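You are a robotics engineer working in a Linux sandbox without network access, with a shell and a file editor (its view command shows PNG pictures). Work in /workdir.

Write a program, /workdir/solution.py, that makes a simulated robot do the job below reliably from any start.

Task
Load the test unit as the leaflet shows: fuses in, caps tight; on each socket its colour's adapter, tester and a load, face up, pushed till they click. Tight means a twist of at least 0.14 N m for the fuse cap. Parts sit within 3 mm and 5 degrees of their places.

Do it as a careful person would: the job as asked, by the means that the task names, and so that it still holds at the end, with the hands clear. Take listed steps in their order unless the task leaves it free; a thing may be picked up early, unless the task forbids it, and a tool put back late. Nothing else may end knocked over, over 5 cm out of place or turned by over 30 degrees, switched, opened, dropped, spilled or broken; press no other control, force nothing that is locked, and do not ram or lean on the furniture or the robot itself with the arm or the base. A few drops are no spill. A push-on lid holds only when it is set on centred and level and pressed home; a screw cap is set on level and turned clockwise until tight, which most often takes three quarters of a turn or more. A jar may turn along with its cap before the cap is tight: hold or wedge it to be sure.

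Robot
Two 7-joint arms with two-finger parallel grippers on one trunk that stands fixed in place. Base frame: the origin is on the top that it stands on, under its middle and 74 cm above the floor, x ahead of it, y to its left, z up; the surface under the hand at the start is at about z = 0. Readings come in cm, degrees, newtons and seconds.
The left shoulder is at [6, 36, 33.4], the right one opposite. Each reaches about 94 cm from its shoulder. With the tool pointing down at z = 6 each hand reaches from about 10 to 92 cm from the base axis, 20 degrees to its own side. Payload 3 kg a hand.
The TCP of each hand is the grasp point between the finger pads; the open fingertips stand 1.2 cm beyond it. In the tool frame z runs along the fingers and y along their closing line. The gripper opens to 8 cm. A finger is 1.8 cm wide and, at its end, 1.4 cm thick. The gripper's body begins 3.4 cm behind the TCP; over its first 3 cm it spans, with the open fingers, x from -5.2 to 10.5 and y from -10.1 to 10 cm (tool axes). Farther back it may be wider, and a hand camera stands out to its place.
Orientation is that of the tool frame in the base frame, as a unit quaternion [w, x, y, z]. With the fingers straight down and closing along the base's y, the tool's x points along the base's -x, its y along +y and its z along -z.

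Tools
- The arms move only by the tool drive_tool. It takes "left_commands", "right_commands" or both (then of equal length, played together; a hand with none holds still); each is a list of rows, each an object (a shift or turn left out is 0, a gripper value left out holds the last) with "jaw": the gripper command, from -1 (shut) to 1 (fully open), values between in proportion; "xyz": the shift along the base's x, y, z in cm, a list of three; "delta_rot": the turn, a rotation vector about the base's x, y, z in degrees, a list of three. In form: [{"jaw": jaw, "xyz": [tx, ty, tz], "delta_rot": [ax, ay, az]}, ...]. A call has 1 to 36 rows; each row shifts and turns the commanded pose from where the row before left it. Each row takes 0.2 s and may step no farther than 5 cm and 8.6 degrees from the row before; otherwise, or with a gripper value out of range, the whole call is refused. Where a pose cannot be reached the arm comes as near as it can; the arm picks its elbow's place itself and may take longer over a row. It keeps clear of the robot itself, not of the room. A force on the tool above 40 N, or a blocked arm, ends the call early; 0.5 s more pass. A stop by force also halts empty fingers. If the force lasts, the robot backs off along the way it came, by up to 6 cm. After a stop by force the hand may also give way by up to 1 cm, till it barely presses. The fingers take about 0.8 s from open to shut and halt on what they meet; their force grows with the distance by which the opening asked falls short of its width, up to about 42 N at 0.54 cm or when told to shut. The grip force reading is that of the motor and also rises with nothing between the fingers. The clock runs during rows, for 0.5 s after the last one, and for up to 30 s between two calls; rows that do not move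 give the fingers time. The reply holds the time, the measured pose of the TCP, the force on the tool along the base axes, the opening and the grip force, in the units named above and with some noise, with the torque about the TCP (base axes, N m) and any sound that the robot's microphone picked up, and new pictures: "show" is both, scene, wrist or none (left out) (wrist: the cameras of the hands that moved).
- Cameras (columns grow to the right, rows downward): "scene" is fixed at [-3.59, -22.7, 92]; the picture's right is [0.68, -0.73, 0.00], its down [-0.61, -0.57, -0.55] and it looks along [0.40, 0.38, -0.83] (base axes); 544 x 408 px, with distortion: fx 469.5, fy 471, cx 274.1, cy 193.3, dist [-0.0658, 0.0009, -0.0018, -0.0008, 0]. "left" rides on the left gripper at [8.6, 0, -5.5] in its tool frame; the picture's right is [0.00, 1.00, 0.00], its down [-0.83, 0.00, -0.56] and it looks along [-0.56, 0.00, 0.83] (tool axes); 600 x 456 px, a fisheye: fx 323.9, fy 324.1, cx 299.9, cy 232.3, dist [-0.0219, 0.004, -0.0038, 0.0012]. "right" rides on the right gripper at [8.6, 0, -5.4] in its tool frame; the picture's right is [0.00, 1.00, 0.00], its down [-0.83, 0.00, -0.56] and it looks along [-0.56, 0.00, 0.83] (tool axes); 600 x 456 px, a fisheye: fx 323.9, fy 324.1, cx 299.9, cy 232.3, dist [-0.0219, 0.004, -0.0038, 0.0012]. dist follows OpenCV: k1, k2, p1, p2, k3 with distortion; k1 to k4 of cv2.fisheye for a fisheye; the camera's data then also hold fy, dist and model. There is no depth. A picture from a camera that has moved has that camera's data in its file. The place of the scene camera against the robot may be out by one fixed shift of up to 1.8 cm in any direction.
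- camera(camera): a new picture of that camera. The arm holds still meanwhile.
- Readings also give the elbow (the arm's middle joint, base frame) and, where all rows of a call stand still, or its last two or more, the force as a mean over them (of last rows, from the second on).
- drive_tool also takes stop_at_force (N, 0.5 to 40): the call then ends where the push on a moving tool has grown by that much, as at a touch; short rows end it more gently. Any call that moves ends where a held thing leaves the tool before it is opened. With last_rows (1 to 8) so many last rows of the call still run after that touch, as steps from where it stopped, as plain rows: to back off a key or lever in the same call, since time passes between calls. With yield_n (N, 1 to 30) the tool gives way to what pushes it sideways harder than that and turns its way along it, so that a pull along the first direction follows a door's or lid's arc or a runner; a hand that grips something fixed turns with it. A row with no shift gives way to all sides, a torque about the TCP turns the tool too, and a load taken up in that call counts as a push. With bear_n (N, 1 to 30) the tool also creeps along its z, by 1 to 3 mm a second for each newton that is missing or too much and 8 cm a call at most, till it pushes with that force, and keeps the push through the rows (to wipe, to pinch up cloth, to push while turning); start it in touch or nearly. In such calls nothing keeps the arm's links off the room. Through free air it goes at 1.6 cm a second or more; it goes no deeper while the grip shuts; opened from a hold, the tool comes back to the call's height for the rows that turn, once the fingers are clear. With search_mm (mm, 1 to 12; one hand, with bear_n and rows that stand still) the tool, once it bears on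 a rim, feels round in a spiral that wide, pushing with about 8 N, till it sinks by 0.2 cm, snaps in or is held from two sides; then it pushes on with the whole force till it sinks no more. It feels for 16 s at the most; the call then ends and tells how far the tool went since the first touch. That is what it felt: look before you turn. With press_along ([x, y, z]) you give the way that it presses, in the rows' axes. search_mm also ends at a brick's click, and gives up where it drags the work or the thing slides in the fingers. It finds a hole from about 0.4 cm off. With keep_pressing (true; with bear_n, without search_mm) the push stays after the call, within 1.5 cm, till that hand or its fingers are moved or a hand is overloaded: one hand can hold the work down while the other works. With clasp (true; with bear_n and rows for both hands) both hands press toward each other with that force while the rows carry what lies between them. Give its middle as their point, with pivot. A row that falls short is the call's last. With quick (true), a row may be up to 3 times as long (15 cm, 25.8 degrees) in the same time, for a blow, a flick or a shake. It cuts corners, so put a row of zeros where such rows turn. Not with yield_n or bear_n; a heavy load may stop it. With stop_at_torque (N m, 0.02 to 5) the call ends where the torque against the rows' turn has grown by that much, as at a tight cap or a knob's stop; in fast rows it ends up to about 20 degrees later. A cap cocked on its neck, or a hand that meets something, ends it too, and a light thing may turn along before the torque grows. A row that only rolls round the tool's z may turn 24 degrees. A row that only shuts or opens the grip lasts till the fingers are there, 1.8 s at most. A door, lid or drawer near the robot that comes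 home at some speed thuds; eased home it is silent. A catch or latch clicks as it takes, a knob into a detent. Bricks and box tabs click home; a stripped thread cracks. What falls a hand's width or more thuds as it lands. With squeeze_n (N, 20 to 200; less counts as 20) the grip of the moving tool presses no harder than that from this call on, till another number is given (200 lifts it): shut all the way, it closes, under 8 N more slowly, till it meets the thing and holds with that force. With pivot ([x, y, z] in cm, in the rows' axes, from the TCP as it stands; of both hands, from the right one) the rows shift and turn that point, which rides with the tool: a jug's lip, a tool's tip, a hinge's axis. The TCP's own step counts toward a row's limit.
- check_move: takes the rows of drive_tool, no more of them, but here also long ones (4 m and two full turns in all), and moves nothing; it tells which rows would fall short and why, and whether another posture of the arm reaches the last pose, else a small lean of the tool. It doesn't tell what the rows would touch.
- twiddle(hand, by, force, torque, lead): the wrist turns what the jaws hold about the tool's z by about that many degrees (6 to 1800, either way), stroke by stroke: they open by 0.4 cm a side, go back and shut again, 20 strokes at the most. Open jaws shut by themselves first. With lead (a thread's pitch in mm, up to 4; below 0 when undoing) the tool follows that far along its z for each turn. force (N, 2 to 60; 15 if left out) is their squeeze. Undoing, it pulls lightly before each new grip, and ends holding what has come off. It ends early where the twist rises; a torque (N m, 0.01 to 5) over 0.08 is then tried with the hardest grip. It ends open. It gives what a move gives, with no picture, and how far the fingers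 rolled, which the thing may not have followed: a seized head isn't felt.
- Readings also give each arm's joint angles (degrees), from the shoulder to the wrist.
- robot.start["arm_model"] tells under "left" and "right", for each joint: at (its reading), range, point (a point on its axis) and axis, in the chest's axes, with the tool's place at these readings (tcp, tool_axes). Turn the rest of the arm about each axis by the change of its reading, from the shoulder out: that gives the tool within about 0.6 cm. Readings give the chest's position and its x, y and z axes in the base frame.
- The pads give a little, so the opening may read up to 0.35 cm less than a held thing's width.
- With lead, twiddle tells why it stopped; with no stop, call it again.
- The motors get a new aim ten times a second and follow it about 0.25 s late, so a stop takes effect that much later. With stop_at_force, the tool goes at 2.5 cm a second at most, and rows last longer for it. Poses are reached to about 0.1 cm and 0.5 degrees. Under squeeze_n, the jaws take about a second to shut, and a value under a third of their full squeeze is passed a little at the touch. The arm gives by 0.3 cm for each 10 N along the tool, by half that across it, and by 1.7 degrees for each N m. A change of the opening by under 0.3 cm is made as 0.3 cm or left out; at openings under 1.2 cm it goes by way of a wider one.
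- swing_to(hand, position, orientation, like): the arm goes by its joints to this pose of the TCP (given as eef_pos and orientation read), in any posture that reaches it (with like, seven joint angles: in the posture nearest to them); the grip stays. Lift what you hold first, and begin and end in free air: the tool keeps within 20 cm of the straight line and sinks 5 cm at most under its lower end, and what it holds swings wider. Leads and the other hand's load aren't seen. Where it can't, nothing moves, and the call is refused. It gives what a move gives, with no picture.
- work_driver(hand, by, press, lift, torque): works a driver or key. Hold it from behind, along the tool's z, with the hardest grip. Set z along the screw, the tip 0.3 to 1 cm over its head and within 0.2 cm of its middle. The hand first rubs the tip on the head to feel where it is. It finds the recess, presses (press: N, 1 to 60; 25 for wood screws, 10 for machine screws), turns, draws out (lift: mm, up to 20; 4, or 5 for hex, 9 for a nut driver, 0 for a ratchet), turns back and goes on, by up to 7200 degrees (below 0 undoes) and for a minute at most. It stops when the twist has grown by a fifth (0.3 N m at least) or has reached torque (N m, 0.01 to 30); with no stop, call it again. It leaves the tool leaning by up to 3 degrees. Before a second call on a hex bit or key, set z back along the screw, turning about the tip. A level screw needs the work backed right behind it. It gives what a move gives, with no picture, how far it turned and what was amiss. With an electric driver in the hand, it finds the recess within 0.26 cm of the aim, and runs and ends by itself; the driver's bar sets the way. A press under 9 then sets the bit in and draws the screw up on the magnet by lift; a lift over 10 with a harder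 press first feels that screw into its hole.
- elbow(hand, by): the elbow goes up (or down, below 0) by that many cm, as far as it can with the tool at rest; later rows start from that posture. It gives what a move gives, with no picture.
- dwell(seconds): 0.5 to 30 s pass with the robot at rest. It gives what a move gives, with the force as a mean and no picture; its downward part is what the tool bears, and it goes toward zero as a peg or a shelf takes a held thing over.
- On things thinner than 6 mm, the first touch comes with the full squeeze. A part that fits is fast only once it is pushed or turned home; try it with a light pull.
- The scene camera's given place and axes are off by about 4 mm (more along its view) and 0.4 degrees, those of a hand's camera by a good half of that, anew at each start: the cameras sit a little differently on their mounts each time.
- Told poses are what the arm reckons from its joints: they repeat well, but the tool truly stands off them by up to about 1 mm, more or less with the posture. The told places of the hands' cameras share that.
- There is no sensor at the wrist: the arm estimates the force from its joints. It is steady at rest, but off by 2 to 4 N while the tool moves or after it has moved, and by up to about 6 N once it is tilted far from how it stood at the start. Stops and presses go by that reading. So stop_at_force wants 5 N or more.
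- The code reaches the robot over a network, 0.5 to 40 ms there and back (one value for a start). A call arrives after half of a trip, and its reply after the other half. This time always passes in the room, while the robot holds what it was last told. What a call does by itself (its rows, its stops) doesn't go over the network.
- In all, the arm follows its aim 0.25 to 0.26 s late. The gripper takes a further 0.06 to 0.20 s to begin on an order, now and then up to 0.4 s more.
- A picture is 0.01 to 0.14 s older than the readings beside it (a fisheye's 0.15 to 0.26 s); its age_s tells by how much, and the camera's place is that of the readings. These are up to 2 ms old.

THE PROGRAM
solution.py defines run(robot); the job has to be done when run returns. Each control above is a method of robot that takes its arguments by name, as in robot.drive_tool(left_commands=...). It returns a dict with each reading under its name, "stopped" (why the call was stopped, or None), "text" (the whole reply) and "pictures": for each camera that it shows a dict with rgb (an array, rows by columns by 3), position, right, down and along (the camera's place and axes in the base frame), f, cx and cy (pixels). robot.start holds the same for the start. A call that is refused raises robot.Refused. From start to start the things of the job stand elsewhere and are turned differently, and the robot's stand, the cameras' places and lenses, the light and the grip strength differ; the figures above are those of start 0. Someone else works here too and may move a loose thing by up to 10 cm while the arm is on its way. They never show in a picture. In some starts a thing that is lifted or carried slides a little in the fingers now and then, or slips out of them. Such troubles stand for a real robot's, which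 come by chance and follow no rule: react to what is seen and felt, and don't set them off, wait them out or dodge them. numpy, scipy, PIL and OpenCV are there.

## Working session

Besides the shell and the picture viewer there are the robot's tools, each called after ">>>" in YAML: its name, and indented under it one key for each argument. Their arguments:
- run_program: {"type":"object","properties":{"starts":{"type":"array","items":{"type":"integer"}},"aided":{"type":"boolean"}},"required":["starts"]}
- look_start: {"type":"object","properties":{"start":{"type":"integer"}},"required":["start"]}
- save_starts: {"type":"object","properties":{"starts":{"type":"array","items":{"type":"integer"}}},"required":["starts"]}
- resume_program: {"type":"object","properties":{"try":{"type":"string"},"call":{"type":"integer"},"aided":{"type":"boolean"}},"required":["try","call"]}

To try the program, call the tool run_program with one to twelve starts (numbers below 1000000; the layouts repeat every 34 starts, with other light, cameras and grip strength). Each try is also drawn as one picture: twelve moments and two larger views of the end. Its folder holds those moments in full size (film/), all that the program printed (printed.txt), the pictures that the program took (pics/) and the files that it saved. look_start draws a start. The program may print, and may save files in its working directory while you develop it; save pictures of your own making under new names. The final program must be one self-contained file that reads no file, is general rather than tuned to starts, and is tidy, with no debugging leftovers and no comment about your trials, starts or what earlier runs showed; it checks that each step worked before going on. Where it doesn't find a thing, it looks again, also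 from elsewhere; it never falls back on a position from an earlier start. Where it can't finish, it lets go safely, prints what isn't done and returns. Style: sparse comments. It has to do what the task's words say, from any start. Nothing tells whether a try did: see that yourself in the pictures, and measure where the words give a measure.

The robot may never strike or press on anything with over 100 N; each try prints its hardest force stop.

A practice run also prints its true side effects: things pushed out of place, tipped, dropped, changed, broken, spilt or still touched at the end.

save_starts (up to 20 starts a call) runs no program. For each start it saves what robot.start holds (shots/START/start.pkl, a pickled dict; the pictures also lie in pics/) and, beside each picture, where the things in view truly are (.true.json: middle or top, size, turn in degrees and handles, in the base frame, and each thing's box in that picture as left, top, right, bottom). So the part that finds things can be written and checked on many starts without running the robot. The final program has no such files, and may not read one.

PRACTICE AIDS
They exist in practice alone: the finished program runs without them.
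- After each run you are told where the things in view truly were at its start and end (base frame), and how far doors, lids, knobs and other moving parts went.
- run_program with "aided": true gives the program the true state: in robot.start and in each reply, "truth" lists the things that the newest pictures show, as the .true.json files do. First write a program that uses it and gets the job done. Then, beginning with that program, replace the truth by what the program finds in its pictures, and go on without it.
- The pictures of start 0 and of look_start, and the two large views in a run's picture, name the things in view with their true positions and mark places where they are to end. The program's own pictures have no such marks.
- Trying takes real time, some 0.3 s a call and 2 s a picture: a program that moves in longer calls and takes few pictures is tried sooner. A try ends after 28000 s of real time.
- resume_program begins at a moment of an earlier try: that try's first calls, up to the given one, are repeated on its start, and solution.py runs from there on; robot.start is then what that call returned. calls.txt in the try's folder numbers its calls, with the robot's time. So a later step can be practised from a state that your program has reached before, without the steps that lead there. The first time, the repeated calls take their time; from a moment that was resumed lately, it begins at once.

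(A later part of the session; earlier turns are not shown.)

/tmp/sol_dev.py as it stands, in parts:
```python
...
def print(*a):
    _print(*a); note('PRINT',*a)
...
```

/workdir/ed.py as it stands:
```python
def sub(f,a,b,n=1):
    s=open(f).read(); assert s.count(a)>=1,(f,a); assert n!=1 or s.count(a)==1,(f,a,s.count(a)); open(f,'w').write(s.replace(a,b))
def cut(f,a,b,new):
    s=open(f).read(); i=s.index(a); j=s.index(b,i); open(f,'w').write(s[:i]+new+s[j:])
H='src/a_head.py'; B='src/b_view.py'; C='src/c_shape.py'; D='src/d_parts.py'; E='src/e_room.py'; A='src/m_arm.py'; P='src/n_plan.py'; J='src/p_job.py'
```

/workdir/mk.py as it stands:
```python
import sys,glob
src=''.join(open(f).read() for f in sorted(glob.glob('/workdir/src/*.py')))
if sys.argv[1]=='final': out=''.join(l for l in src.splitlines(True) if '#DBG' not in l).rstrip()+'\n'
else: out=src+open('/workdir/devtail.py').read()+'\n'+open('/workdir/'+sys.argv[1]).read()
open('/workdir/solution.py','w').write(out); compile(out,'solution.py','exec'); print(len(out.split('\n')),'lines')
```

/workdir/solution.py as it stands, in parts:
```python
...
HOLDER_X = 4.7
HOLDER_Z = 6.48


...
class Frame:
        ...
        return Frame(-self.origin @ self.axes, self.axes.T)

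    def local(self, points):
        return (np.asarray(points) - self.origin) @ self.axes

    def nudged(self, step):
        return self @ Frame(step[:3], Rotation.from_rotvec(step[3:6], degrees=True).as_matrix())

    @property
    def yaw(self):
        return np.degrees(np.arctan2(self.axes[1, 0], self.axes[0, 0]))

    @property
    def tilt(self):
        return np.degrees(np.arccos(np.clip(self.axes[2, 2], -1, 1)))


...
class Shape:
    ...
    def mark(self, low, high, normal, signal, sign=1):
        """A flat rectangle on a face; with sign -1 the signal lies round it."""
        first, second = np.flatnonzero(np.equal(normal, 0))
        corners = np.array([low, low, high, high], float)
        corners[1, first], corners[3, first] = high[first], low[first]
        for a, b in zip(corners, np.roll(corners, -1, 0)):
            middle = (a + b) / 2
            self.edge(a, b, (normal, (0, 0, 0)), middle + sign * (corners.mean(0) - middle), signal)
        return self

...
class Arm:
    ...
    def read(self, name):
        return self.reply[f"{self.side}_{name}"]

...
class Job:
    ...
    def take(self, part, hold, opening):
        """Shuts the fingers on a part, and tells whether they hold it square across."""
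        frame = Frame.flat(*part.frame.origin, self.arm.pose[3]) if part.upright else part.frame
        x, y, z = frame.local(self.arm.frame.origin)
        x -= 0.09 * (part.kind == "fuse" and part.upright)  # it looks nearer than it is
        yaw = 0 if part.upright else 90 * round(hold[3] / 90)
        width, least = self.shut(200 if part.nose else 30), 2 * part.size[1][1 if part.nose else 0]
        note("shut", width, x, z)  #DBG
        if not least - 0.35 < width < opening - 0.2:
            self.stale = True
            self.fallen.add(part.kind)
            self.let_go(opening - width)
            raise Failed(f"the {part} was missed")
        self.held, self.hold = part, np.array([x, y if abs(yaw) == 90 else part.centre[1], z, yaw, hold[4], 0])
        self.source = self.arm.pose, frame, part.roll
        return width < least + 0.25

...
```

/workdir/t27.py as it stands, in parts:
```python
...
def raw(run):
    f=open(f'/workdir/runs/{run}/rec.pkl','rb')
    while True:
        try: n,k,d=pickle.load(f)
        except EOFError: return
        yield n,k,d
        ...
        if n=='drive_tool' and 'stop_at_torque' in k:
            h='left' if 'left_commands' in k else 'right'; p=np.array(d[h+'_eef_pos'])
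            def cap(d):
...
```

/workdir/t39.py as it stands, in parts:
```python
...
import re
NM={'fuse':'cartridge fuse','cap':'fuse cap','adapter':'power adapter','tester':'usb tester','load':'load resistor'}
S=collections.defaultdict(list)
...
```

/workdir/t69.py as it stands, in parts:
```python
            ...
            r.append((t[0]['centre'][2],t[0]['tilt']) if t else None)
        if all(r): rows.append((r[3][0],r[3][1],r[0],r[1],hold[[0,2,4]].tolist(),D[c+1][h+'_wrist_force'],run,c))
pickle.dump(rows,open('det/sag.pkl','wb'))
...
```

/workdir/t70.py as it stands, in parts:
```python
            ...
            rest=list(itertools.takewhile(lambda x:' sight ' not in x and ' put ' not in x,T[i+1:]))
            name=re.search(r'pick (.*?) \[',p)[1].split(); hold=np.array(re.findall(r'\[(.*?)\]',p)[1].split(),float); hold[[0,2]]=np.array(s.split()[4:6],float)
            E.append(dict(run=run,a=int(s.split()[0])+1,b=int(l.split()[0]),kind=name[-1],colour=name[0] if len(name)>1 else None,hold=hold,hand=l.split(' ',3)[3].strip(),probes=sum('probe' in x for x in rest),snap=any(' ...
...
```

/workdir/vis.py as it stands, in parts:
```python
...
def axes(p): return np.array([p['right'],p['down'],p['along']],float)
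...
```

```bash
cd /workdir && cat > t82.py <<'E'
from t27 import *
import re,os
out=[]
for f in sorted(glob.glob('runs/04[57]_*/log.txt')):
    run=f.split('/')[1]; L=open(f).readlines(); C={}
    for i,l in enumerate(L):
        if ' at fuse' in l:
            p=[x for x in L[:i] if ' pick fuse' in x][-1]; h=re.findall(r'\[(.*?)\]',p)[1].split()
            s=[x for x in L[:i] if ' shut ' in x][-1].split()
            C[int(l.split()[0])]=(float(h[4]),any(' search ' in x for x in L[i+1:i+3]),re.findall(r'\[(.*?)\]',l)[0],int(s[0]),s[3:])
    D={}
    for i,(n,k,d) in enumerate(raw(run)):
        if i>max(C)+3: break
        if 'time' in d:
            h=[s for s in('left','right') if s+'_commands' in k]
            if h:
                p=np.array(d[h[0]+'_eef_pos']); T=[t for t in d.get('truth') or [] if 'cartridge' in t['name'] and np.linalg.norm(np.subtract(t['centre'],p)[:2])<1]
                D[i]=(p,T[0] if T else None,d[h[0]+'_wrist_force'])
    for c,(pitch,s,at,sh,shv) in C.items():
        p,t,F=D[c-1]; p2,t2,F2=D[c]
        if t:
            y=t['centre'][1]; dy=(y-1.25+1.25)%2.5-1.25
            out.append((pitch,s,t['centre'][0]-49.7,dy,t['tilt'],p[0]-49.7,(p[1])%2.5-1.25,at,t2 and (t2['centre'],t2['tilt']),F2,run,c))
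for o in sorted(out,key=lambda o:o[:2]): print(o[0],int(o[1]),'%.2f %.2f %s | tcp %.2f %.2f'%o[2:7],*o[7:])
E
python3 t82.py | cut -c1-150
```

```text
0.0 0 -0.10 -0.15 1 | tcp -0.13 -0.09 0.07 0.07 0.63 ([49.7, -8.8, 6.8], 0) [1.5, 4.3, 1.0] 045_start79 34
0.0 0 -0.10 0.05 0 | tcp -0.09 0.06 0.04 -0.05 0.54 ([49.7, -16.3, 6.7], 0) [0.1, -0.3, 0.7] 045_start79 52
0.0 0 0.00 0.05 0 | tcp -0.06 0.05 0.04 0.02 0.47 ([49.7, -23.7, 6.6], 0) [-0.4, 1.2, 0.5] 045_start79 70
0.0 0 0.00 0.05 1 | tcp -0.12 0.01 0.03 -0 0.59 ([49.7, -23.7, 6.7], 1) [0.2, -1.7, 0.6] 045_start83 99
0.0 0 0.00 0.05 1 | tcp -0.60 0.02 0 0 0.52 ([49.7, -31.2, 6.5], 1) [0.3, -1.6, -0.2] 045_start83 117
0.0 0 -0.10 0.05 1 | tcp -0.14 0.06 0.02 -0.04 0.66 ([49.7, -31.2, 6.7], 0) [0.8, -1.5, 0.3] 045_start84 91
0.0 0 0.00 0.15 1 | tcp -0.08 0.21 -0.03 -0.06 0.57 ([49.7, -16.2, 6.6], 1) [0.5, -0.8, -2.3] 045_start85 53
0.0 0 -0.10 0.15 0 | tcp -0.04 0.21 0.05 -0.04 0.59 ([49.7, -23.7, 6.7], 0) [2.3, -4.5, -0.4] 045_start85 72
0.0 0 0.00 0.05 1 | tcp -0.04 0.08 0.01 -0.02 0.53 ([49.7, -31.2, 6.7], 1) [1.2, -0.2, -2.1] 045_start85 105
0.0 0 0.00 -0.15 0 | tcp -0.19 -0.15 -0.03 0.04 0.51 ([49.7, 41.2, 6.7], 1) [0.3, 0.3, 0.6] 045_start86 35
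0.0 0 0.10 -0.05 1 | tcp -0.01 -0.06 0.01 0 0.53 ([49.7, 31.2, 6.7], 1) [0.8, 0.4, -0.4] 045_start87 36
0.0 0 0.00 -0.05 1 | tcp -0.10 -0.07 0.03 -0 0.5 ([49.7, 23.7, 6.7], 1) [-0.3, -0.2, 0.4] 045_start87 55
0.0 0 -0.10 -0.05 1 | tcp -0.23 -0.09 0.03 0.01 0.56 ([49.7, 16.2, 6.7], 0) [1.2, 0.3, -0.7] 045_start87 73
0.0 0 0.00 0.05 1 | tcp -0.04 0.00 0.01 0.03 0.71 ([49.7, 8.8, 6.8], 1) [0.1, 0.4, 0.4] 045_start87 105
0.0 0 0.00 0.15 0 | tcp -0.07 0.10 0.03 -0.02 0.51 ([49.7, 16.3, 6.6], 0) [1.2, -1.9, 1.9] 045_start88 87
0.0 0 0.10 -0.05 1 | tcp -0.01 0.02 -0.01 -0.02 0.47 ([49.8, 8.8, 6.6], 1) [-0.4, -1.3, -0.7] 045_start88 123
0.0 0 0.00 -0.05 0 | tcp -0.07 0.05 -0 0.07 0.59 ([49.7, 18.8, 6.5], 0) [0.4, -0.1, -0.2] 045_start89 92
0.0 0 0.00 0.15 1 | tcp -0.61 0.15 0.02 -0.04 0.66 ([49.7, -31.2, 6.9], 1) [1.0, -2.8, 0.8] 045_start90 90
0.0 0 -0.10 0.05 1 | tcp -0.26 0.02 0.04 -0.03 0.48 ([49.7, 23.7, 6.6], 1) [1.9, 0.5, 0.5] 045_start91 53
0.0 0 -0.20 -0.05 1 | tcp -0.15 -0.16 0.07 0.03 0.62 ([49.6, 16.2, 6.7], 2) [4.5, 0.5, 0.7] 045_start91 71
0.0 0 0.00 -0.15 0 | tcp -0.21 -0.12 0.01 -0 0.47 ([49.7, 31.2, 6.5], 0) [-0.3, 0.5, 0.8] 045_start93 35
0.0 0 -0.10 -0.05 0 | tcp -0.09 -0.01 0.04 0 0.53 ([49.7, -8.8, 6.6], 0) [0.2, 0.2, 1.2] 045_start95 34
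0.0 0 -0.10 -0.05 0 | tcp 0.01 -0.04 0.01 -0.01 0.49 ([49.7, -23.8, 6.6], 0) [1.5, -0.7, 1.5] 045_start95 72
0.0 0 0.00 0.05 1 | tcp -0.05 0.01 -0.01 -0 0.52 ([49.7, -31.2, 6.6], 1) [-0.6, -0.5, 1.6] 045_start95 104
0.0 0 0.00 -0.05 1 | tcp -0.07 -0.08 0.02 0 0.51 ([49.7, 16.2, 6.7], 1) [-0.5, 1.0, -0.1] 047_start100 74
0.0 0 0.00 0.05 1 | tcp -0.12 0.01 -0.01 -0.03 0.58 ([49.7, -8.8, 6.7], 1) [-1.0, 0.6, 0.8] 047_start101 34
0.0 0 0.00 -0.05 0 | tcp -0.13 0.00 0.08 -0.04 0.55 ([49.7, -23.8, 6.7], 0) [-0.7, -0.2, 1.6] 047_start101 70
0.0 0 0.00 0.05 0 | tcp -0.10 0.07 0.05 0.02 0.45 ([49.7, -31.2, 6.6], 0) [-1.6, 0.9, 1.3] 047_start101 88
0.0 0 0.00 -0.05 1 | tcp -0.15 -0.04 -0.01 -0.01 0.61 ([49.7, -8.8, 6.7], 1) [-0.6, 0.2, 1.3] 047_start63 34
0.0 0 -0.10 -0.05 1 | tcp -0.12 -0.02 0.05 0.01 0.69 ([49.6, -8.7, 6.9], 1) [3.1, 1.7, 0.8] 047_start64 34
0.0 0 0.00 0.05 1 | tcp -0.10 0.00 -0.01 0.06 0.5 ([49.7, -16.2, 6.7], 1) [0.0, 1.5, -0.7] 047_start64 52
0.0 0 -0.10 0.15 1 | tcp -0.07 0.23 0.1 -0.08 0.54 ([49.7, -23.7, 6.6], 1) [3.7, -2.1, -1.6] 047_start85 73
0.0 0 0.00 0.05 0 | tcp -0.09 0.06 0.02 -0.01 0.48 ([49.7, 18.7, 6.5], 0) [-0.4, 1.0, -0.5] 047_start89 93
0.0 0 -0.10 0.05 1 | tcp -0.26 -0.04 0.07 0.03 0.55 ([49.7, 23.8, 6.7], 0) [0.5, -1.3, 0.5] 047_start91 83
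0.0 0 -0.10 -0.05 1 | tcp -0.15 -0.05 0.06 0.03 0.48 ([49.6, 16.2, 6.5], 1) [0.9, 0.7, 0.8] 047_start91 101
0.0 0 -0.10 -0.15 0 | tcp -0.20 -0.11 0.04 0.04 0.65 ([49.7, 23.7, 6.7], 0) [0.0, -1.3, 0.0] 047_start93 55
0.0 0 -0.10 -0.05 1 | tcp -0.16 -0.03 0 -0.03 0.46 ([49.7, 31.2, 6.5], 0) [-0.5, -0.4, -0.5] 047_start96 35
0.0 0 0.10 -0.05 1 | tcp -0.13 -0.02 -0.01 0.01 0.49 ([49.7, 23.8, 6.5], 1) [0.9, -0.6, -0.6] 047_start96 53
0.0 0 0.00 -0.05 1 | tcp -0.19 -0.07 -0.01 0.01 0.58 ([49.7, -8.8, 6.6], 1) [0.0, 1.8, 1.0] 047_start97 34
0.0 0 0.00 0.05 0 | tcp -0.02 0.01 0.03 0 0.54 ([49.7, -31.2, 6.6], 0) [-0.3, -1.8, -0.3] 047_start98 92
0.0 1 0.00 0.15 0 | tcp -0.13 0.14 0.05 0.02 2.29 ([49.7, -23.7, 8.4], 0) [-0.4, -0.9, 0.2] 045_start84 72
0.0 1 0.00 0.15 1 | tcp -0.13 0.26 0.03 0.01 2.33 ([49.7, -8.6, 8.4], 1) [1.2, -1.0, -1.1] 045_start85 34
0.0 1 0.10 0.05 0 | tcp -0.03 0.04 0.07 -0.03 2.25 ([49.8, 31.2, 8.3], 1) [0.6, -0.8, 0.5] 045_start88 35
0.0 1 0.00 -0.05 1 | tcp -0.04 -0.06 0.03 0.06 2.26 ([49.7, 41.2, 8.3], 1) [-1.0, -0.9, -1.5] 045_start89 36
0.0 1 0.00 0.15 0 | tcp -0.05 0.18 0.07 -0.04 2.34 ([49.7, -8.7, 8.4], 1) [-1.1, -1.2, 0.0] 045_start90 34
0.0 1 0.20 0.15 1 | tcp 0.01 0.18 0 -0.02 2.18 ([49.8, -16.2, 8.4], 1) [0.0, 0.1, 1.8] 045_start90 53
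0.0 1 0.20 -0.05 1 | tcp -0.04 -0.05 0.02 0.02 2.38 ([49.8, 23.7, 8.4], 0) [0.5, -1.3, -0.9] 045_start93 54
0.0 1 0.00 -0.15 1 | tcp -0.13 -0.18 -0.03 0.03 2.25 ([49.8, 16.1, 8.4], 1) [-0.4, -0.2, 0.1] 045_start93 73
0.0 1 0.20 -0.15 1 | tcp -0.07 -0.12 -0.07 -0.06 2.46 ([49.8, 8.6, 8.4], 1) [0.4, -1.0, 0.8] 045_start93 92
0.0 1 -0.10 -0.25 1 | tcp -0.14 -0.24 0.08 0.01 2.2 ([49.7, 31.2, 8.3], 1) [-0.1, -0.1, -0.5] 047_start100 36
0.0 1 0.00 0.05 0 | tcp -0.04 -0.05 -0.03 0.02 2.22 ([49.8, 8.7, 8.3], 0) [0.8, -0.8, 2.4] 047_start100 92
0.0 1 -0.30 0.05 0 | tcp -0.20 0.08 0.01 0.03 2.22 ([49.5, -23.7, 8.5], 0) [0.7, 1.6, -0.3] 047_start64 71
0.0 1 -0.20 0.15 1 | tcp -0.05 0.04 -0.01 0.04 2.27 ([49.5, -23.6, 8.5], 1) [0.8, 0.3, 1.4] 047_start83 70
0.0 1 0.10 0.15 1 | tcp -0.46 0.06 0.01 0.04 2.28 ([49.8, -31.1, 8.4], 0) [-1.2, -1.2, 2.2] 047_start83 89
0.0 1 0.00 0.25 0 | tcp -0.06 0.30 0 0.03 2.47 ([49.8, -8.5, 8.5], 0) [0.5, -0.4, -1.0] 047_start85 34
0.0 1 0.00 0.15 0 | tcp -0.07 0.20 0.04 -0.03 2.25 ([49.7, -16.2, 8.3], 1) [0.1, 0.5, -1.0] 047_start85 53
0.0 1 -0.10 0.15 1 | tcp 0.01 0.15 0.06 -0.01 2.17 ([49.7, -31.2, 8.3], 1) [0.7, -0.3, -1.3] 047_start85 106
0.0 1 0.10 -0.05 1 | tcp 0.05 -0.01 0.05 -0.01 2.43 ([49.8, 33.7, 8.4], 1) [0.0, 0.7, 0.1] 047_start89 54
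0.0 1 0.00 -0.15 0 | tcp -0.23 -0.17 0.02 0.06 2.3 ([49.7, 31.2, 8.3], 0) [1.0, 1.5, 0.0] 047_start93 36
0.0 1 0.00 -0.15 0 | tcp -0.18 -0.13 -0.02 0.02 2.27 ([49.7, 16.2, 8.3], 0) [0.7, 0.7, 1.0] 047_start93 73
0.0 1 0.10 -0.15 1 | tcp -0.17 -0.16 -0.02 0.01 2.34 ([49.8, 8.6, 8.4], 1) [0.7, 0.0, 1.6] 047_start93 92
0.0 1 0.30 0.25 1 | tcp -0.17 0.16 -0.03 0.03 2.61 ([50.0, 8.9, 8.5], 1) [-1.3, -2.4, 1.4] 047_start96 91
0.0 1 0.20 0.05 0 | tcp 0.03 -0.05 0.01 0.01 2.5 ([49.9, -8.7, 8.5], 0) [-1.5, 0.7, -0.8] 047_start98 34
0.0 1 0.20 -0.05 1 | tcp 0.12 -0.06 0 -0.01 2.42 ([49.9, -16.2, 8.4], 0) [-1.9, 0.7, 1.3] 047_start98 53
8.0 0 0.00 -0.05 0 | tcp -0.08 0.01 -0.02 0.06 0.5 ([49.7, 33.7, 6.6], 1) [-0.4, -0.6, -0.7] 045_start89 55
8.0 0 0.00 -0.05 0 | tcp -0.06 0.04 -0.02 0.02 0.54 ([49.7, 26.2, 6.6], 0) [0.2, 0.1, -0.5] 045_start89 74
8.0 0 -0.10 -0.05 0 | tcp -0.19 -0.10 0.07 0.01 0.5 ([49.6, 31.2, 6.6], 1) [1.7, 1.8, -1.2] 045_start91 35
8.0 0 -0.10 -0.05 1 | tcp -0.22 -0.08 0.05 -0 0.52 ([49.7, 8.7, 6.6], 1) [-0.2, 0.4, 0.3] 045_start91 104
8.0 0 0.00 -0.05 0 | tcp -0.09 -0.04 0.06 0 0.45 ([49.7, -16.3, 6.6], 0) [1.0, -1.5, 0.5] 045_start95 53
8.0 0 -0.10 -0.05 1 | tcp -0.15 -0.01 0.06 0.02 0.54 ([49.7, 41.2, 6.6], 1) [0.9, 0.6, 0.0] 047_start89 35
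8.0 0 0.00 -0.15 1 | tcp -0.21 -0.18 0.05 0.04 0.53 ([49.7, 31.2, 6.6], 1) [0.1, 0.2, 1.0] 047_start91 65
8.0 0 -0.10 -0.05 1 | tcp -0.15 -0.10 0.06 0.02 0.54 ([49.6, 8.7, 6.6], 1) [0.7, -0.7, 2.2] 047_start91 134
8.0 0 0.00 0.05 0 | tcp -0.15 0.00 0.01 -0.02 0.49 ([49.7, 16.3, 6.6], 0) [0.2, 0.2, -0.3] 047_start96 72
8.0 1 0.10 -0.05 1 | tcp 0.07 -0.06 -0.02 -0.01 2.27 ([49.8, 26.2, 8.4], 2) [0.3, 0.8, -1.4] 047_start89 73
15.0 0 -0.10 -0.05 0 | tcp -0.25 -0.11 0.04 0.02 0.5 ([49.7, 33.7, 6.6], 0) [0.4, -0.7, 1.9] 045_start86 53
15.0 0 -0.10 -0.05 1 | tcp -0.03 -0.10 -0 0.02 0.55 ([49.7, 23.7, 6.7], 0) [1.4, 0.0, -0.2] 047_start100 56
15.0 0 0.00 0.05 1 | tcp -0.10 0.09 -0.03 -0.03 0.52 ([49.7, -16.2, 6.7], 0) [-1.7, -1.2, 1.8] 047_start101 52
15.0 0 -0.10 -0.05 1 | tcp -0.08 -0.04 0.05 0.01 0.51 ([49.7, -16.3, 6.6], 1) [-0.5, -0.8, 1.0] 047_start63 52
15.0 0 -0.10 0.05 0 | tcp -0.20 0.00 -0.01 0.03 0.58 ([49.7, -23.8, 6.7], 0) [-1.8, -0.4, 0.2] 047_start63 70
15.0 0 0.00 -0.05 1 | tcp -0.19 -0.02 0.02 -0.02 0.49 ([49.7, -16.3, 6.7], 1) [-0.6, 2.0, -0.6] 047_start97 52
15.0 0 -0.10 0.05 1 | tcp -0.27 -0.01 0.03 0.01 0.48 ([49.6, -23.8, 6.5], 0) [-0.1, 1.5, -0.3] 047_start97 70
25.0 0 0.10 -0.05 1 | tcp 0.06 -0.03 -0.05 0.02 0.57 ([49.7, -31.3, 6.7], 1) [2.6, 2.8, -0.3] 045_start79 90
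25.0 0 -0.10 0.05 0 | tcp 0.00 -0.12 0.04 -0.01 0.62 ([49.6, -8.7, 6.7], 0) [3.5, 1.5, 1.4] 045_start83 63
25.0 0 0.00 0.05 0 | tcp -0.02 -0.08 -0.02 -0.01 0.5 ([49.7, -16.2, 6.6], 0) [-1.5, 0.0, 1.0] 045_start83 81
25.0 0 0.00 0.05 0 | tcp -0.21 0.04 0 -0.07 0.5 ([49.7, -8.7, 6.6], 0) [-0.4, -0.1, 0.7] 045_start84 34
25.0 0 -0.10 0.05 0 | tcp -0.16 0.07 0.05 -0.05 0.58 ([49.6, -16.2, 6.8], 0) [2.3, -1.8, 0.9] 045_start84 54
25.0 0 0.00 -0.05 1 | tcp -0.13 -0.02 -0.02 -0.02 0.5 ([49.7, 26.2, 6.7], 1) [1.1, -0.2, 2.5] 045_start86 71
25.0 0 0.00 0.05 1 | tcp 0.07 0.11 0.01 -0.01 0.53 ([49.7, 23.8, 6.6], 0) [1.9, -0.4, 0.4] 045_start88 54
25.0 0 -0.10 0.15 1 | tcp 0.03 0.13 0.03 -0.03 0.63 ([49.7, -23.7, 6.8], 1) [2.7, -0.7, 1.8] 045_start90 72
25.0 0 -0.10 -0.05 1 | tcp 0.26 0.00 -0 0.01 0.73 ([49.7, -31.3, 6.8], 1) [-2.6, -0.5, 4.3] 047_start63 88
25.0 0 0.00 -0.05 0 | tcp -0.12 -0.03 0.07 0.03 0.5 ([49.7, -31.3, 6.5], 0) [-0.8, 1.2, -0.1] 047_start64 90
25.0 0 -0.10 0.05 1 | tcp -0.04 -0.03 0.02 -0.03 0.62 ([49.7, -8.7, 6.8], 0) [1.5, -1.8, 2.7] 047_start83 34
25.0 0 0.10 0.05 1 | tcp -0.02 -0.09 0.04 -0.05 0.49 ([49.8, -16.2, 6.7], 1) [-0.4, 1.9, -1.0] 047_start83 52
25.0 0 -0.10 0.05 1 | tcp 0.29 0.03 0.11 0.05 0.72 ([49.7, -31.2, 6.7], 1) [-0.6, 0.3, -0.2] 047_start97 88
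25.0 1 -0.20 -0.15 0 | tcp -0.14 -0.16 0.03 -0.05 2.39 ([49.5, 18.6, 8.5], 0) [0.9, -1.2, 1.8] 045_start86 89
25.0 1 0.10 0.05 1 | tcp 0.05 -0.07 -0.02 -0.03 2.14 ([49.8, -23.8, 8.3], 1) [-0.4, 1.2, -0.3] 047_start98 72
```

```bash
cd /workdir && python3 - <<'E'
from ed import *
sub(J,'x -= 0.09 * (part','x -= 0.12 * (part')
E
python3 mk.py final && awk 'length>120{print FILENAME": "FNR": "length}' solution.py; python3 -m pyflakes solution.py 2>&1 | head; grep -n -E "note\(|trace|DBG|open\(|truth|start [0-9]" solution.py; python3 - <<'E'
import ast,re,collections
s=open('/workdir/solution.py').read(); t=ast.parse(s)
names=[n.name for n in ast.walk(t) if isinstance(n,(ast.FunctionDef,ast.ClassDef))]+[x.id for n in t.body if isinstance(n,ast.Assign) for x in ast.walk(n.targets[0]) if isinstance(x,ast.Name)]
names+=[a.asname or a.name for n in t.body if isinstance(n,(ast.Import,ast.ImportFrom)) for a in n.names]
attrs={n.attr for n in ast.walk(t) if isinstance(n,ast.Attribute) and isinstance(n.ctx,ast.Store)}
loads={n.attr for n in ast.walk(t) if isinstance(n,ast.Attribute) and isinstance(n.ctx,ast.Load)}
print([n for n in names if len(re.findall(r'\b%s\b'%n,s))<2], attrs-loads)
for f in ast.walk(t):
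    if isinstance(f,ast.FunctionDef):
        st={n.id for n in ast.walk(f) if isinstance(n,ast.Name) and isinstance(n.ctx,ast.Store)}|{a.arg for a in f.args.args}
        ld={n.id for n in ast.walk(f) if isinstance(n,ast.Name) and isinstance(n.ctx,ast.Load)}
        u=st-ld-{'_','self'}
        if u: print(f.name,u)
E
sed -n '/^class Job/,$p' solution.py | sed -n '225,470p'
```

```text
1619 lines
python3.13: No module named pyflakes
['run', '__call__', '__matmul__', 'tilt', '__str__', 'HOLDER_Z'] set()
mark {'second'}
            self.feel(raised(top, -0.2), 5)
            self.go(raised(out, self.arm.pose[2] - top[2]), step=0.4, bear_n=6)
        self.stale = True
        self.fallen.add("fuse")
        raise Failed("the fuse had to be drawn out from between the sockets")

    def take(self, part, hold, opening):
        """Shuts the fingers on a part, and tells whether they hold it square across."""
        frame = Frame.flat(*part.frame.origin, self.arm.pose[3]) if part.upright else part.frame
        x, y, z = frame.local(self.arm.frame.origin)
        x -= 0.12 * (part.kind == "fuse" and part.upright)  # it looks nearer than it is
        yaw = 0 if part.upright else 90 * round(hold[3] / 90)
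        width, least = self.shut(200 if part.nose else 30), 2 * part.size[1][1 if part.nose else 0]
        if not least - 0.35 < width < opening - 0.2:
            self.stale = True
            self.fallen.add(part.kind)
            self.let_go(opening - width)
            raise Failed(f"the {part} was missed")
        self.held, self.hold = part, np.array([x, y if abs(yaw) == 90 else part.centre[1], z, yaw, hold[4], 0])
        self.source = self.arm.pose, frame, part.roll
        return width < least + 0.25

    def put_down(self, home):
        """Stands the held part on a free place, from where it can be taken for its home, or else where it was."""
        part, opening = self.held, round(min(8, self.arm.read("grip_width") + 1.2), 1)
        for _ in range(4):
            spot = self.plan.spot(part, self.hold, opening, home)
            pose = spot and tool_at(spot, self.hold)
            if spot and self.get_above(pose, rest=1):
                break
        else:
            pose, spot, part.roll = self.source
            if not self.get_above(pose, rest=1):
                raise Failed(f"no free place for the {part}")
            self.plan.avoid.append(pose)
        self.go(above(pose, LOOK_HEIGHT), raised(pose, 1.2))
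        self.go(raised(pose, -0.1), step=0.2, stop_at_force=6)
        self.let_go(1.2)
        part.frame = spot
        self.room.loose.append(part)
        self.rise()

    def has_slid(self, view=None):
        """Whether the front of the held plug lies elsewhere in the hand's picture than when it was taken."""
        if not self.as_taken or self.held.slides >= 3:
            return False
        view, (low, high) = view or self.arm.look(), self.held.size
        front = Frame.tool(self.hold).local(grid((low[0] / 2, 0), (low[1], high[1]), high[2:]).reshape(-1, 3))
        mask = cv2.fillConvexPoly(np.zeros_like(view.free), cv2.convexHull(np.int32(view.pixel(view.tool(front)))), 1)
        mask = (cv2.dilate(mask, np.ones((7, 1))) & (view.free == 2))[..., None]
        match = sum(cv2.matchTemplate(now, (before * mask)[30:-30, 30:-30], cv2.TM_CCORR)
                    for now, before in zip(view.slopes(), self.as_taken.slopes()))
        shift = np.subtract(np.unravel_index(match.argmax(), match.shape), 30)
        slid = np.hypot(*shift) > 3.2 and match[29:32, 29:32].max() < 0.95 * match.max()
        self.held.slides += slid
        return slid

    def sight(self, kind, channel, mark, pitch, near, aside=0):
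        """Looks down at a point of a channel. Returns the view and the part's home as the near channels show it."""
        unit, height = self.room.unit, 12.5 if KINDS[kind].nose else 16
        x, _, z = Frame.tool((0, 0, height, 0, pitch, 0))(CAMERA_IN_TOOL)
        x = min(5.5, mark - x - (z - 5) * math.tan(math.radians(27 - pitch)))
        if not self.travel(tool_at(unit, (x, CHANNEL_Y[channel] + aside, height, 0, pitch, 0)), rest=1):
            raise Failed("the channel is out of reach")
        view, marks = self.arm.look(), unit_shape(other for other in range(4) if abs(other - channel) <= near)
        seen, support = fit_flat(marks, [view], unit, (0.15, 0.15, 0.1, 0.3), (8, 4, 3, 2))
        shift = unit.inverse() @ self.plan.home(kind, channel)
        return view, (seen if support > 0.4 else unit) @ shift

    def aim(self, part, channel):
        """Looks at the held part's home from close by. Returns the view and where the part has to go in."""
        below = self.room.fitted.get((RESTS_ON.get(part.kind), channel)) if part.nose else None
        mark = self.room.unit.local(below.middle)[0] if below else 2 if part.nose else 4.2
        view, part.frame = self.sight(part.kind, channel, mark, self.hold[4], 1)
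        if below:
            port = Frame((below.size[0][0], 0, 0))
            expected = part.frame @ port.inverse()
            seen, support = fit_flat(below.shape, [view], expected, (0.15, 0.1, 0.04, 1), (8, 4, 3, 2))
            if support > 0.4:
                return view, seen @ port
        return view, part.frame

    def approach(self, pose):
        self.go(raised(pose, self.arm.pose[2] - pose[2]), raised(pose, 2.5))
        self.come_down(pose, 10)

    def lower_in(self, part, home):
        """Stands the held fuse in its holder or the cap on it, and tells whether it went in."""
        depth, end, rim = (2.3, 0.55, 1.2) if part.kind == "fuse" else (1.8, -0.15, 0.45)
        goal = tool_at(home, self.hold)
        self.approach(raised(goal, depth + 0.6))
        self.go(raised(goal, depth + 0.3), rest=1)
        self.feel(raised(goal, end), 7)
        if self.arm.frame.origin[2] > goal[2] + rim:
            self.bear(6, (0, 0, -1), search_mm=4)
        if self.arm.frame.origin[2] > goal[2] + rim:  # a cap that the thread has taken resists a light pull
            self.feel(raised(goal, depth + 0.6), 12)
        return self.arm.frame.origin[2] < goal[2] + depth - 0.6

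    def plug_in(self, part, home):
        """Feels for the port, and tells whether the tip of the held plug went in."""
        mouth = home @ Frame((-part.nose, 0, -0.03 if part.kind == "load" else 0.06))

        def at(*place):
            return tool_at(mouth @ Frame(place), self.hold)

        self.approach(at(-0.6, 0, 0))
        if self.has_slid():
            return False
        self.arm.clicked = False
        for probe in PROBES:
            self.go(at(-0.3, *probe), rest=1)
            self.feel(at(0.8, *probe), 9)
            if mouth.local(self.arm.frame.origin)[0] - self.hold[0] > 0.28:
                return True
        self.go(at(-0.6, 0, 0))
        return False

    def push_home(self, part):
        """Pushes a plug until it clicks. One that is held askew jams, so it is also tried higher and lower."""
        for lift in (0, 0.3, -0.3, 0.6, 0):
            self.bear(25, part.frame.axes[:, 0])
            part.clicked |= self.arm.clicked
            if part.clicked:
                return self.line_up(part, 0)
            self.line_up(part, lift)

    def line_up(self, part, lift):
        """Eases the push and brings the held plug into line, for plugs have play and stay as they are left."""
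        x = part.frame.local(self.arm.frame.origin)[0] - self.hold[0]
        self.go(tool_at(part.frame @ Frame((x - 0.3, 0, SAG[part.kind] + lift)), self.hold), rest=1)

    def feel(self, pose, force):
        """Goes slowly toward a pose until the force is met."""
        self.arm.move(pose, step=0.2, stop_at_force=force)
        self.check_grip()

    def bear(self, force, way, **options):
        self.arm.send([{}] * (1 if options else 8), bear_n=force, press_along=np.array(way).tolist(), **options)
        self.check_grip()

    def bring(self, part, channel):
        """Sets a part in. One that is not held as it has to be is put down and taken anew."""
        home = self.plan.home(part.kind, channel)
        for in_the_way in (self.plan.blockers, self.plan.crowding):
            for other in in_the_way(part, home):
                self.pick(other, None)
                self.put_down(None)
        for _ in range(6):
            if self.pick(part, home):
                view, port = self.aim(part, channel)
                if not self.has_slid(view) and (self.plug_in if part.nose else self.lower_in)(part, port):
                    self.room.fitted[part.kind, channel], self.held = part, None
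                    if part.nose:
                        self.push_home(part)
                    return self.let_go()
                self.plan.avoid.append(self.target)
                self.rise()
            self.put_down(home)
        raise Failed(f"the {part} does not go in")

    def screw(self, home):
        """Turns the cap clockwise, stroke by stroke, until it holds against several strokes running."""
        middle, twists = tool_at(home, (0, 0, 2.25, 0, 0, 0)), collections.deque([0] * 4, 4)
        self.go(middle)
        for stroke in range(40):
            self.go(middle + (0, 0, 0, 38, 0, 0), spin=20)
            self.shut(40)
            end = middle - (0, 0, 0, 34 - 10 * (stroke % 3), 0, 0)  # the twist varies over the knurls
            self.check(self.arm.send(self.arm.rows([end], spin=13) + [{"delta_rot": [0, 0, -by]} for by in (3, 2, 1)]))
            twist = self.arm.read("moment")[2]
            self.let_go()
            twists.append(twist - self.arm.read("moment")[2])
            if np.mean(twists) > 0.17:
                return self.go(middle, spin=20)
        raise Failed("the cap does not get tight")

    def inspect(self, part, channel, slack=0.0):
        """Whether a part that was set in is seen to be all the way home. If it is gone, it counts as loose again."""
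        self.rise()
        mark = self.room.unit.local(self.plan.home(part.kind, channel)(part.centre))[0]
        sight = functools.partial(self.sight, part.kind, channel, mark, np.clip(self.arm.pose[4], 0, 25))
        view, home = sight(0 if part.nose else 1)
        if part.kind == "fuse":
            end, panel = (view.sample(view.rgb, view.pixel(home(np.insert(circle(radius), 2, z, 1)))).mean()
                          for radius, z in ((0.25, 3.8), (1.8, 1.65)))
            there = seated = end > 1.3 * panel
        elif part.kind == "cap":
            home = home @ Frame((0, 0, -CAP_TRAVEL))
            part.frame, support = fit_flat(part.shape, [view], home, (0.03, 0.05, 0.4, 1), (10, 6, 4, 3, 2))
            there, seated = support > 0.35, home.local(part.frame.origin)[2] < 0.17
        else:
            off, support = fit_plug(part.shape, dict([(view, home), sight(0, -15 * np.sign(CHANNEL_Y[channel]))]))
            part.frame, droop = home @ off, -off(part.centre)[2]
            there = support > 0.35
            seated = off.origin[0] > (-0.48 if part.clicked else -0.3) and abs(droop) < 0.22 + slack
        if not there:
            del self.room.fitted[part.kind, channel]
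            self.stale = True
            raise Failed(f"the {part} is not in its place")
        return seated

    def take_again(self, part, frame):
        """Brings the open fingers down round a part that is set in."""
        hold, opening = np.array([*part.grip, 0, 0, 0]), 2 * part.size[1][1] + 1.2
        pose = tool_at(frame, hold)
        pose[4] = -math.degrees(math.asin(frame.axes[2, 0]))
        if not self.get_above(pose, opening=opening):
            raise Failed(f"the {part} is out of reach")
        self.come_down(above(pose, LOOK_HEIGHT), 12)
        self.come_down(pose, 9)
        return hold, opening

    def secure(self, part, channel, in_hand):
        """Screws a cap tight, and makes sure that a part is home."""
        home = part.frame if in_hand else self.plan.home(part.kind, channel)
        if part.kind == "cap":
            if not in_hand:
                self.inspect(part, channel)
                self.take_again(part, home)
            self.screw(home)
        if self.inspect(part, channel) and (part.clicked or not part.nose):
            return
        if part.nose:
            self.arm.clicked = False
            self.take(part, *self.take_again(part, part.frame))
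            self.held, part.frame = None, home
            self.push_home(part)
            self.let_go()
        if not self.inspect(part, channel, 0.06):
            raise Failed(f"the {part} is not all the way home")

    def choose(self, kind, channels):
        """The part and the channel that are easiest to do next."""
        pairs = [(len(self.plan.blockers(part, self.plan.home(kind, channel))), channel, part)
                 for channel in channels for part in self.room.loose
                 if part.kind == kind and part.colour in (None, COLOURS[channel])]
        if not pairs:
            self.stale = True
            raise Failed(f"no {kind} was found")
        pairs.sort(key=lambda pair: pair[:2])
        for limit in (5, 15, 45):
            best = None
            for blockers, channel, part in pairs:
                grip = self.plan.grip(part, self.plan.home(kind, channel), limit - 3 * blockers)
                if grip:
```

```bash
cd /workdir && python3 - <<'E'
from ed import *
sub(H,'HOLDER_Z = 6.48\n','')
sub(H,'''
    @property
    def tilt(self):
        return np.degrees(np.arccos(np.clip(self.axes[2, 2], -1, 1)))
''','')
sub(C,'first, second = np.flatnonzero(np.equal(normal, 0))','first = np.flatnonzero(np.equal(normal, 0))[0]')
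E
grep -n "\.tilt\|HOLDER_Z" src/*.py devtail.py; python3 mk.py final; cp -r src src_v7; cp solution.py final_v7.py; sed -n 1,30p solution.py
```

```text
1614 lines
"""Loads the adapter test unit: fuses, caps, adapters, testers and loads, in that order.

Lengths are in cm and angles in degrees. A tool pose is (x, y, z, yaw, pitch, bank). With all angles
0 the fingers point down and close along y; pitch leans the wrist away from the hand's camera, bank to the side.
"""
import collections
import copy
import functools
import itertools
import math

import cv2
import numpy as np
from scipy import ndimage
from scipy.spatial.transform import Rotation, Slerp

COLOURS = ("red", "yellow", "green", "blue")
HUES = {"red": (357, 14), "yellow": (48, 13), "green": (135, 35), "blue": (222, 20), "gold": (41, 12)}
DOWN = np.diag([-1.0, 1.0, -1.0])
CAMERA_IN_TOOL = np.array([8.6, 0.0, -5.45])
WRIST = 21.0

# The unit's frame lies on the table, under the middle of the row of socket faces; x points into it.
CHANNEL_Y = (11.25, 3.75, -3.75, -11.25)
PORT_Z = 3.18
HOLDER_X = 4.7


class Failed(Exception):
    pass
```

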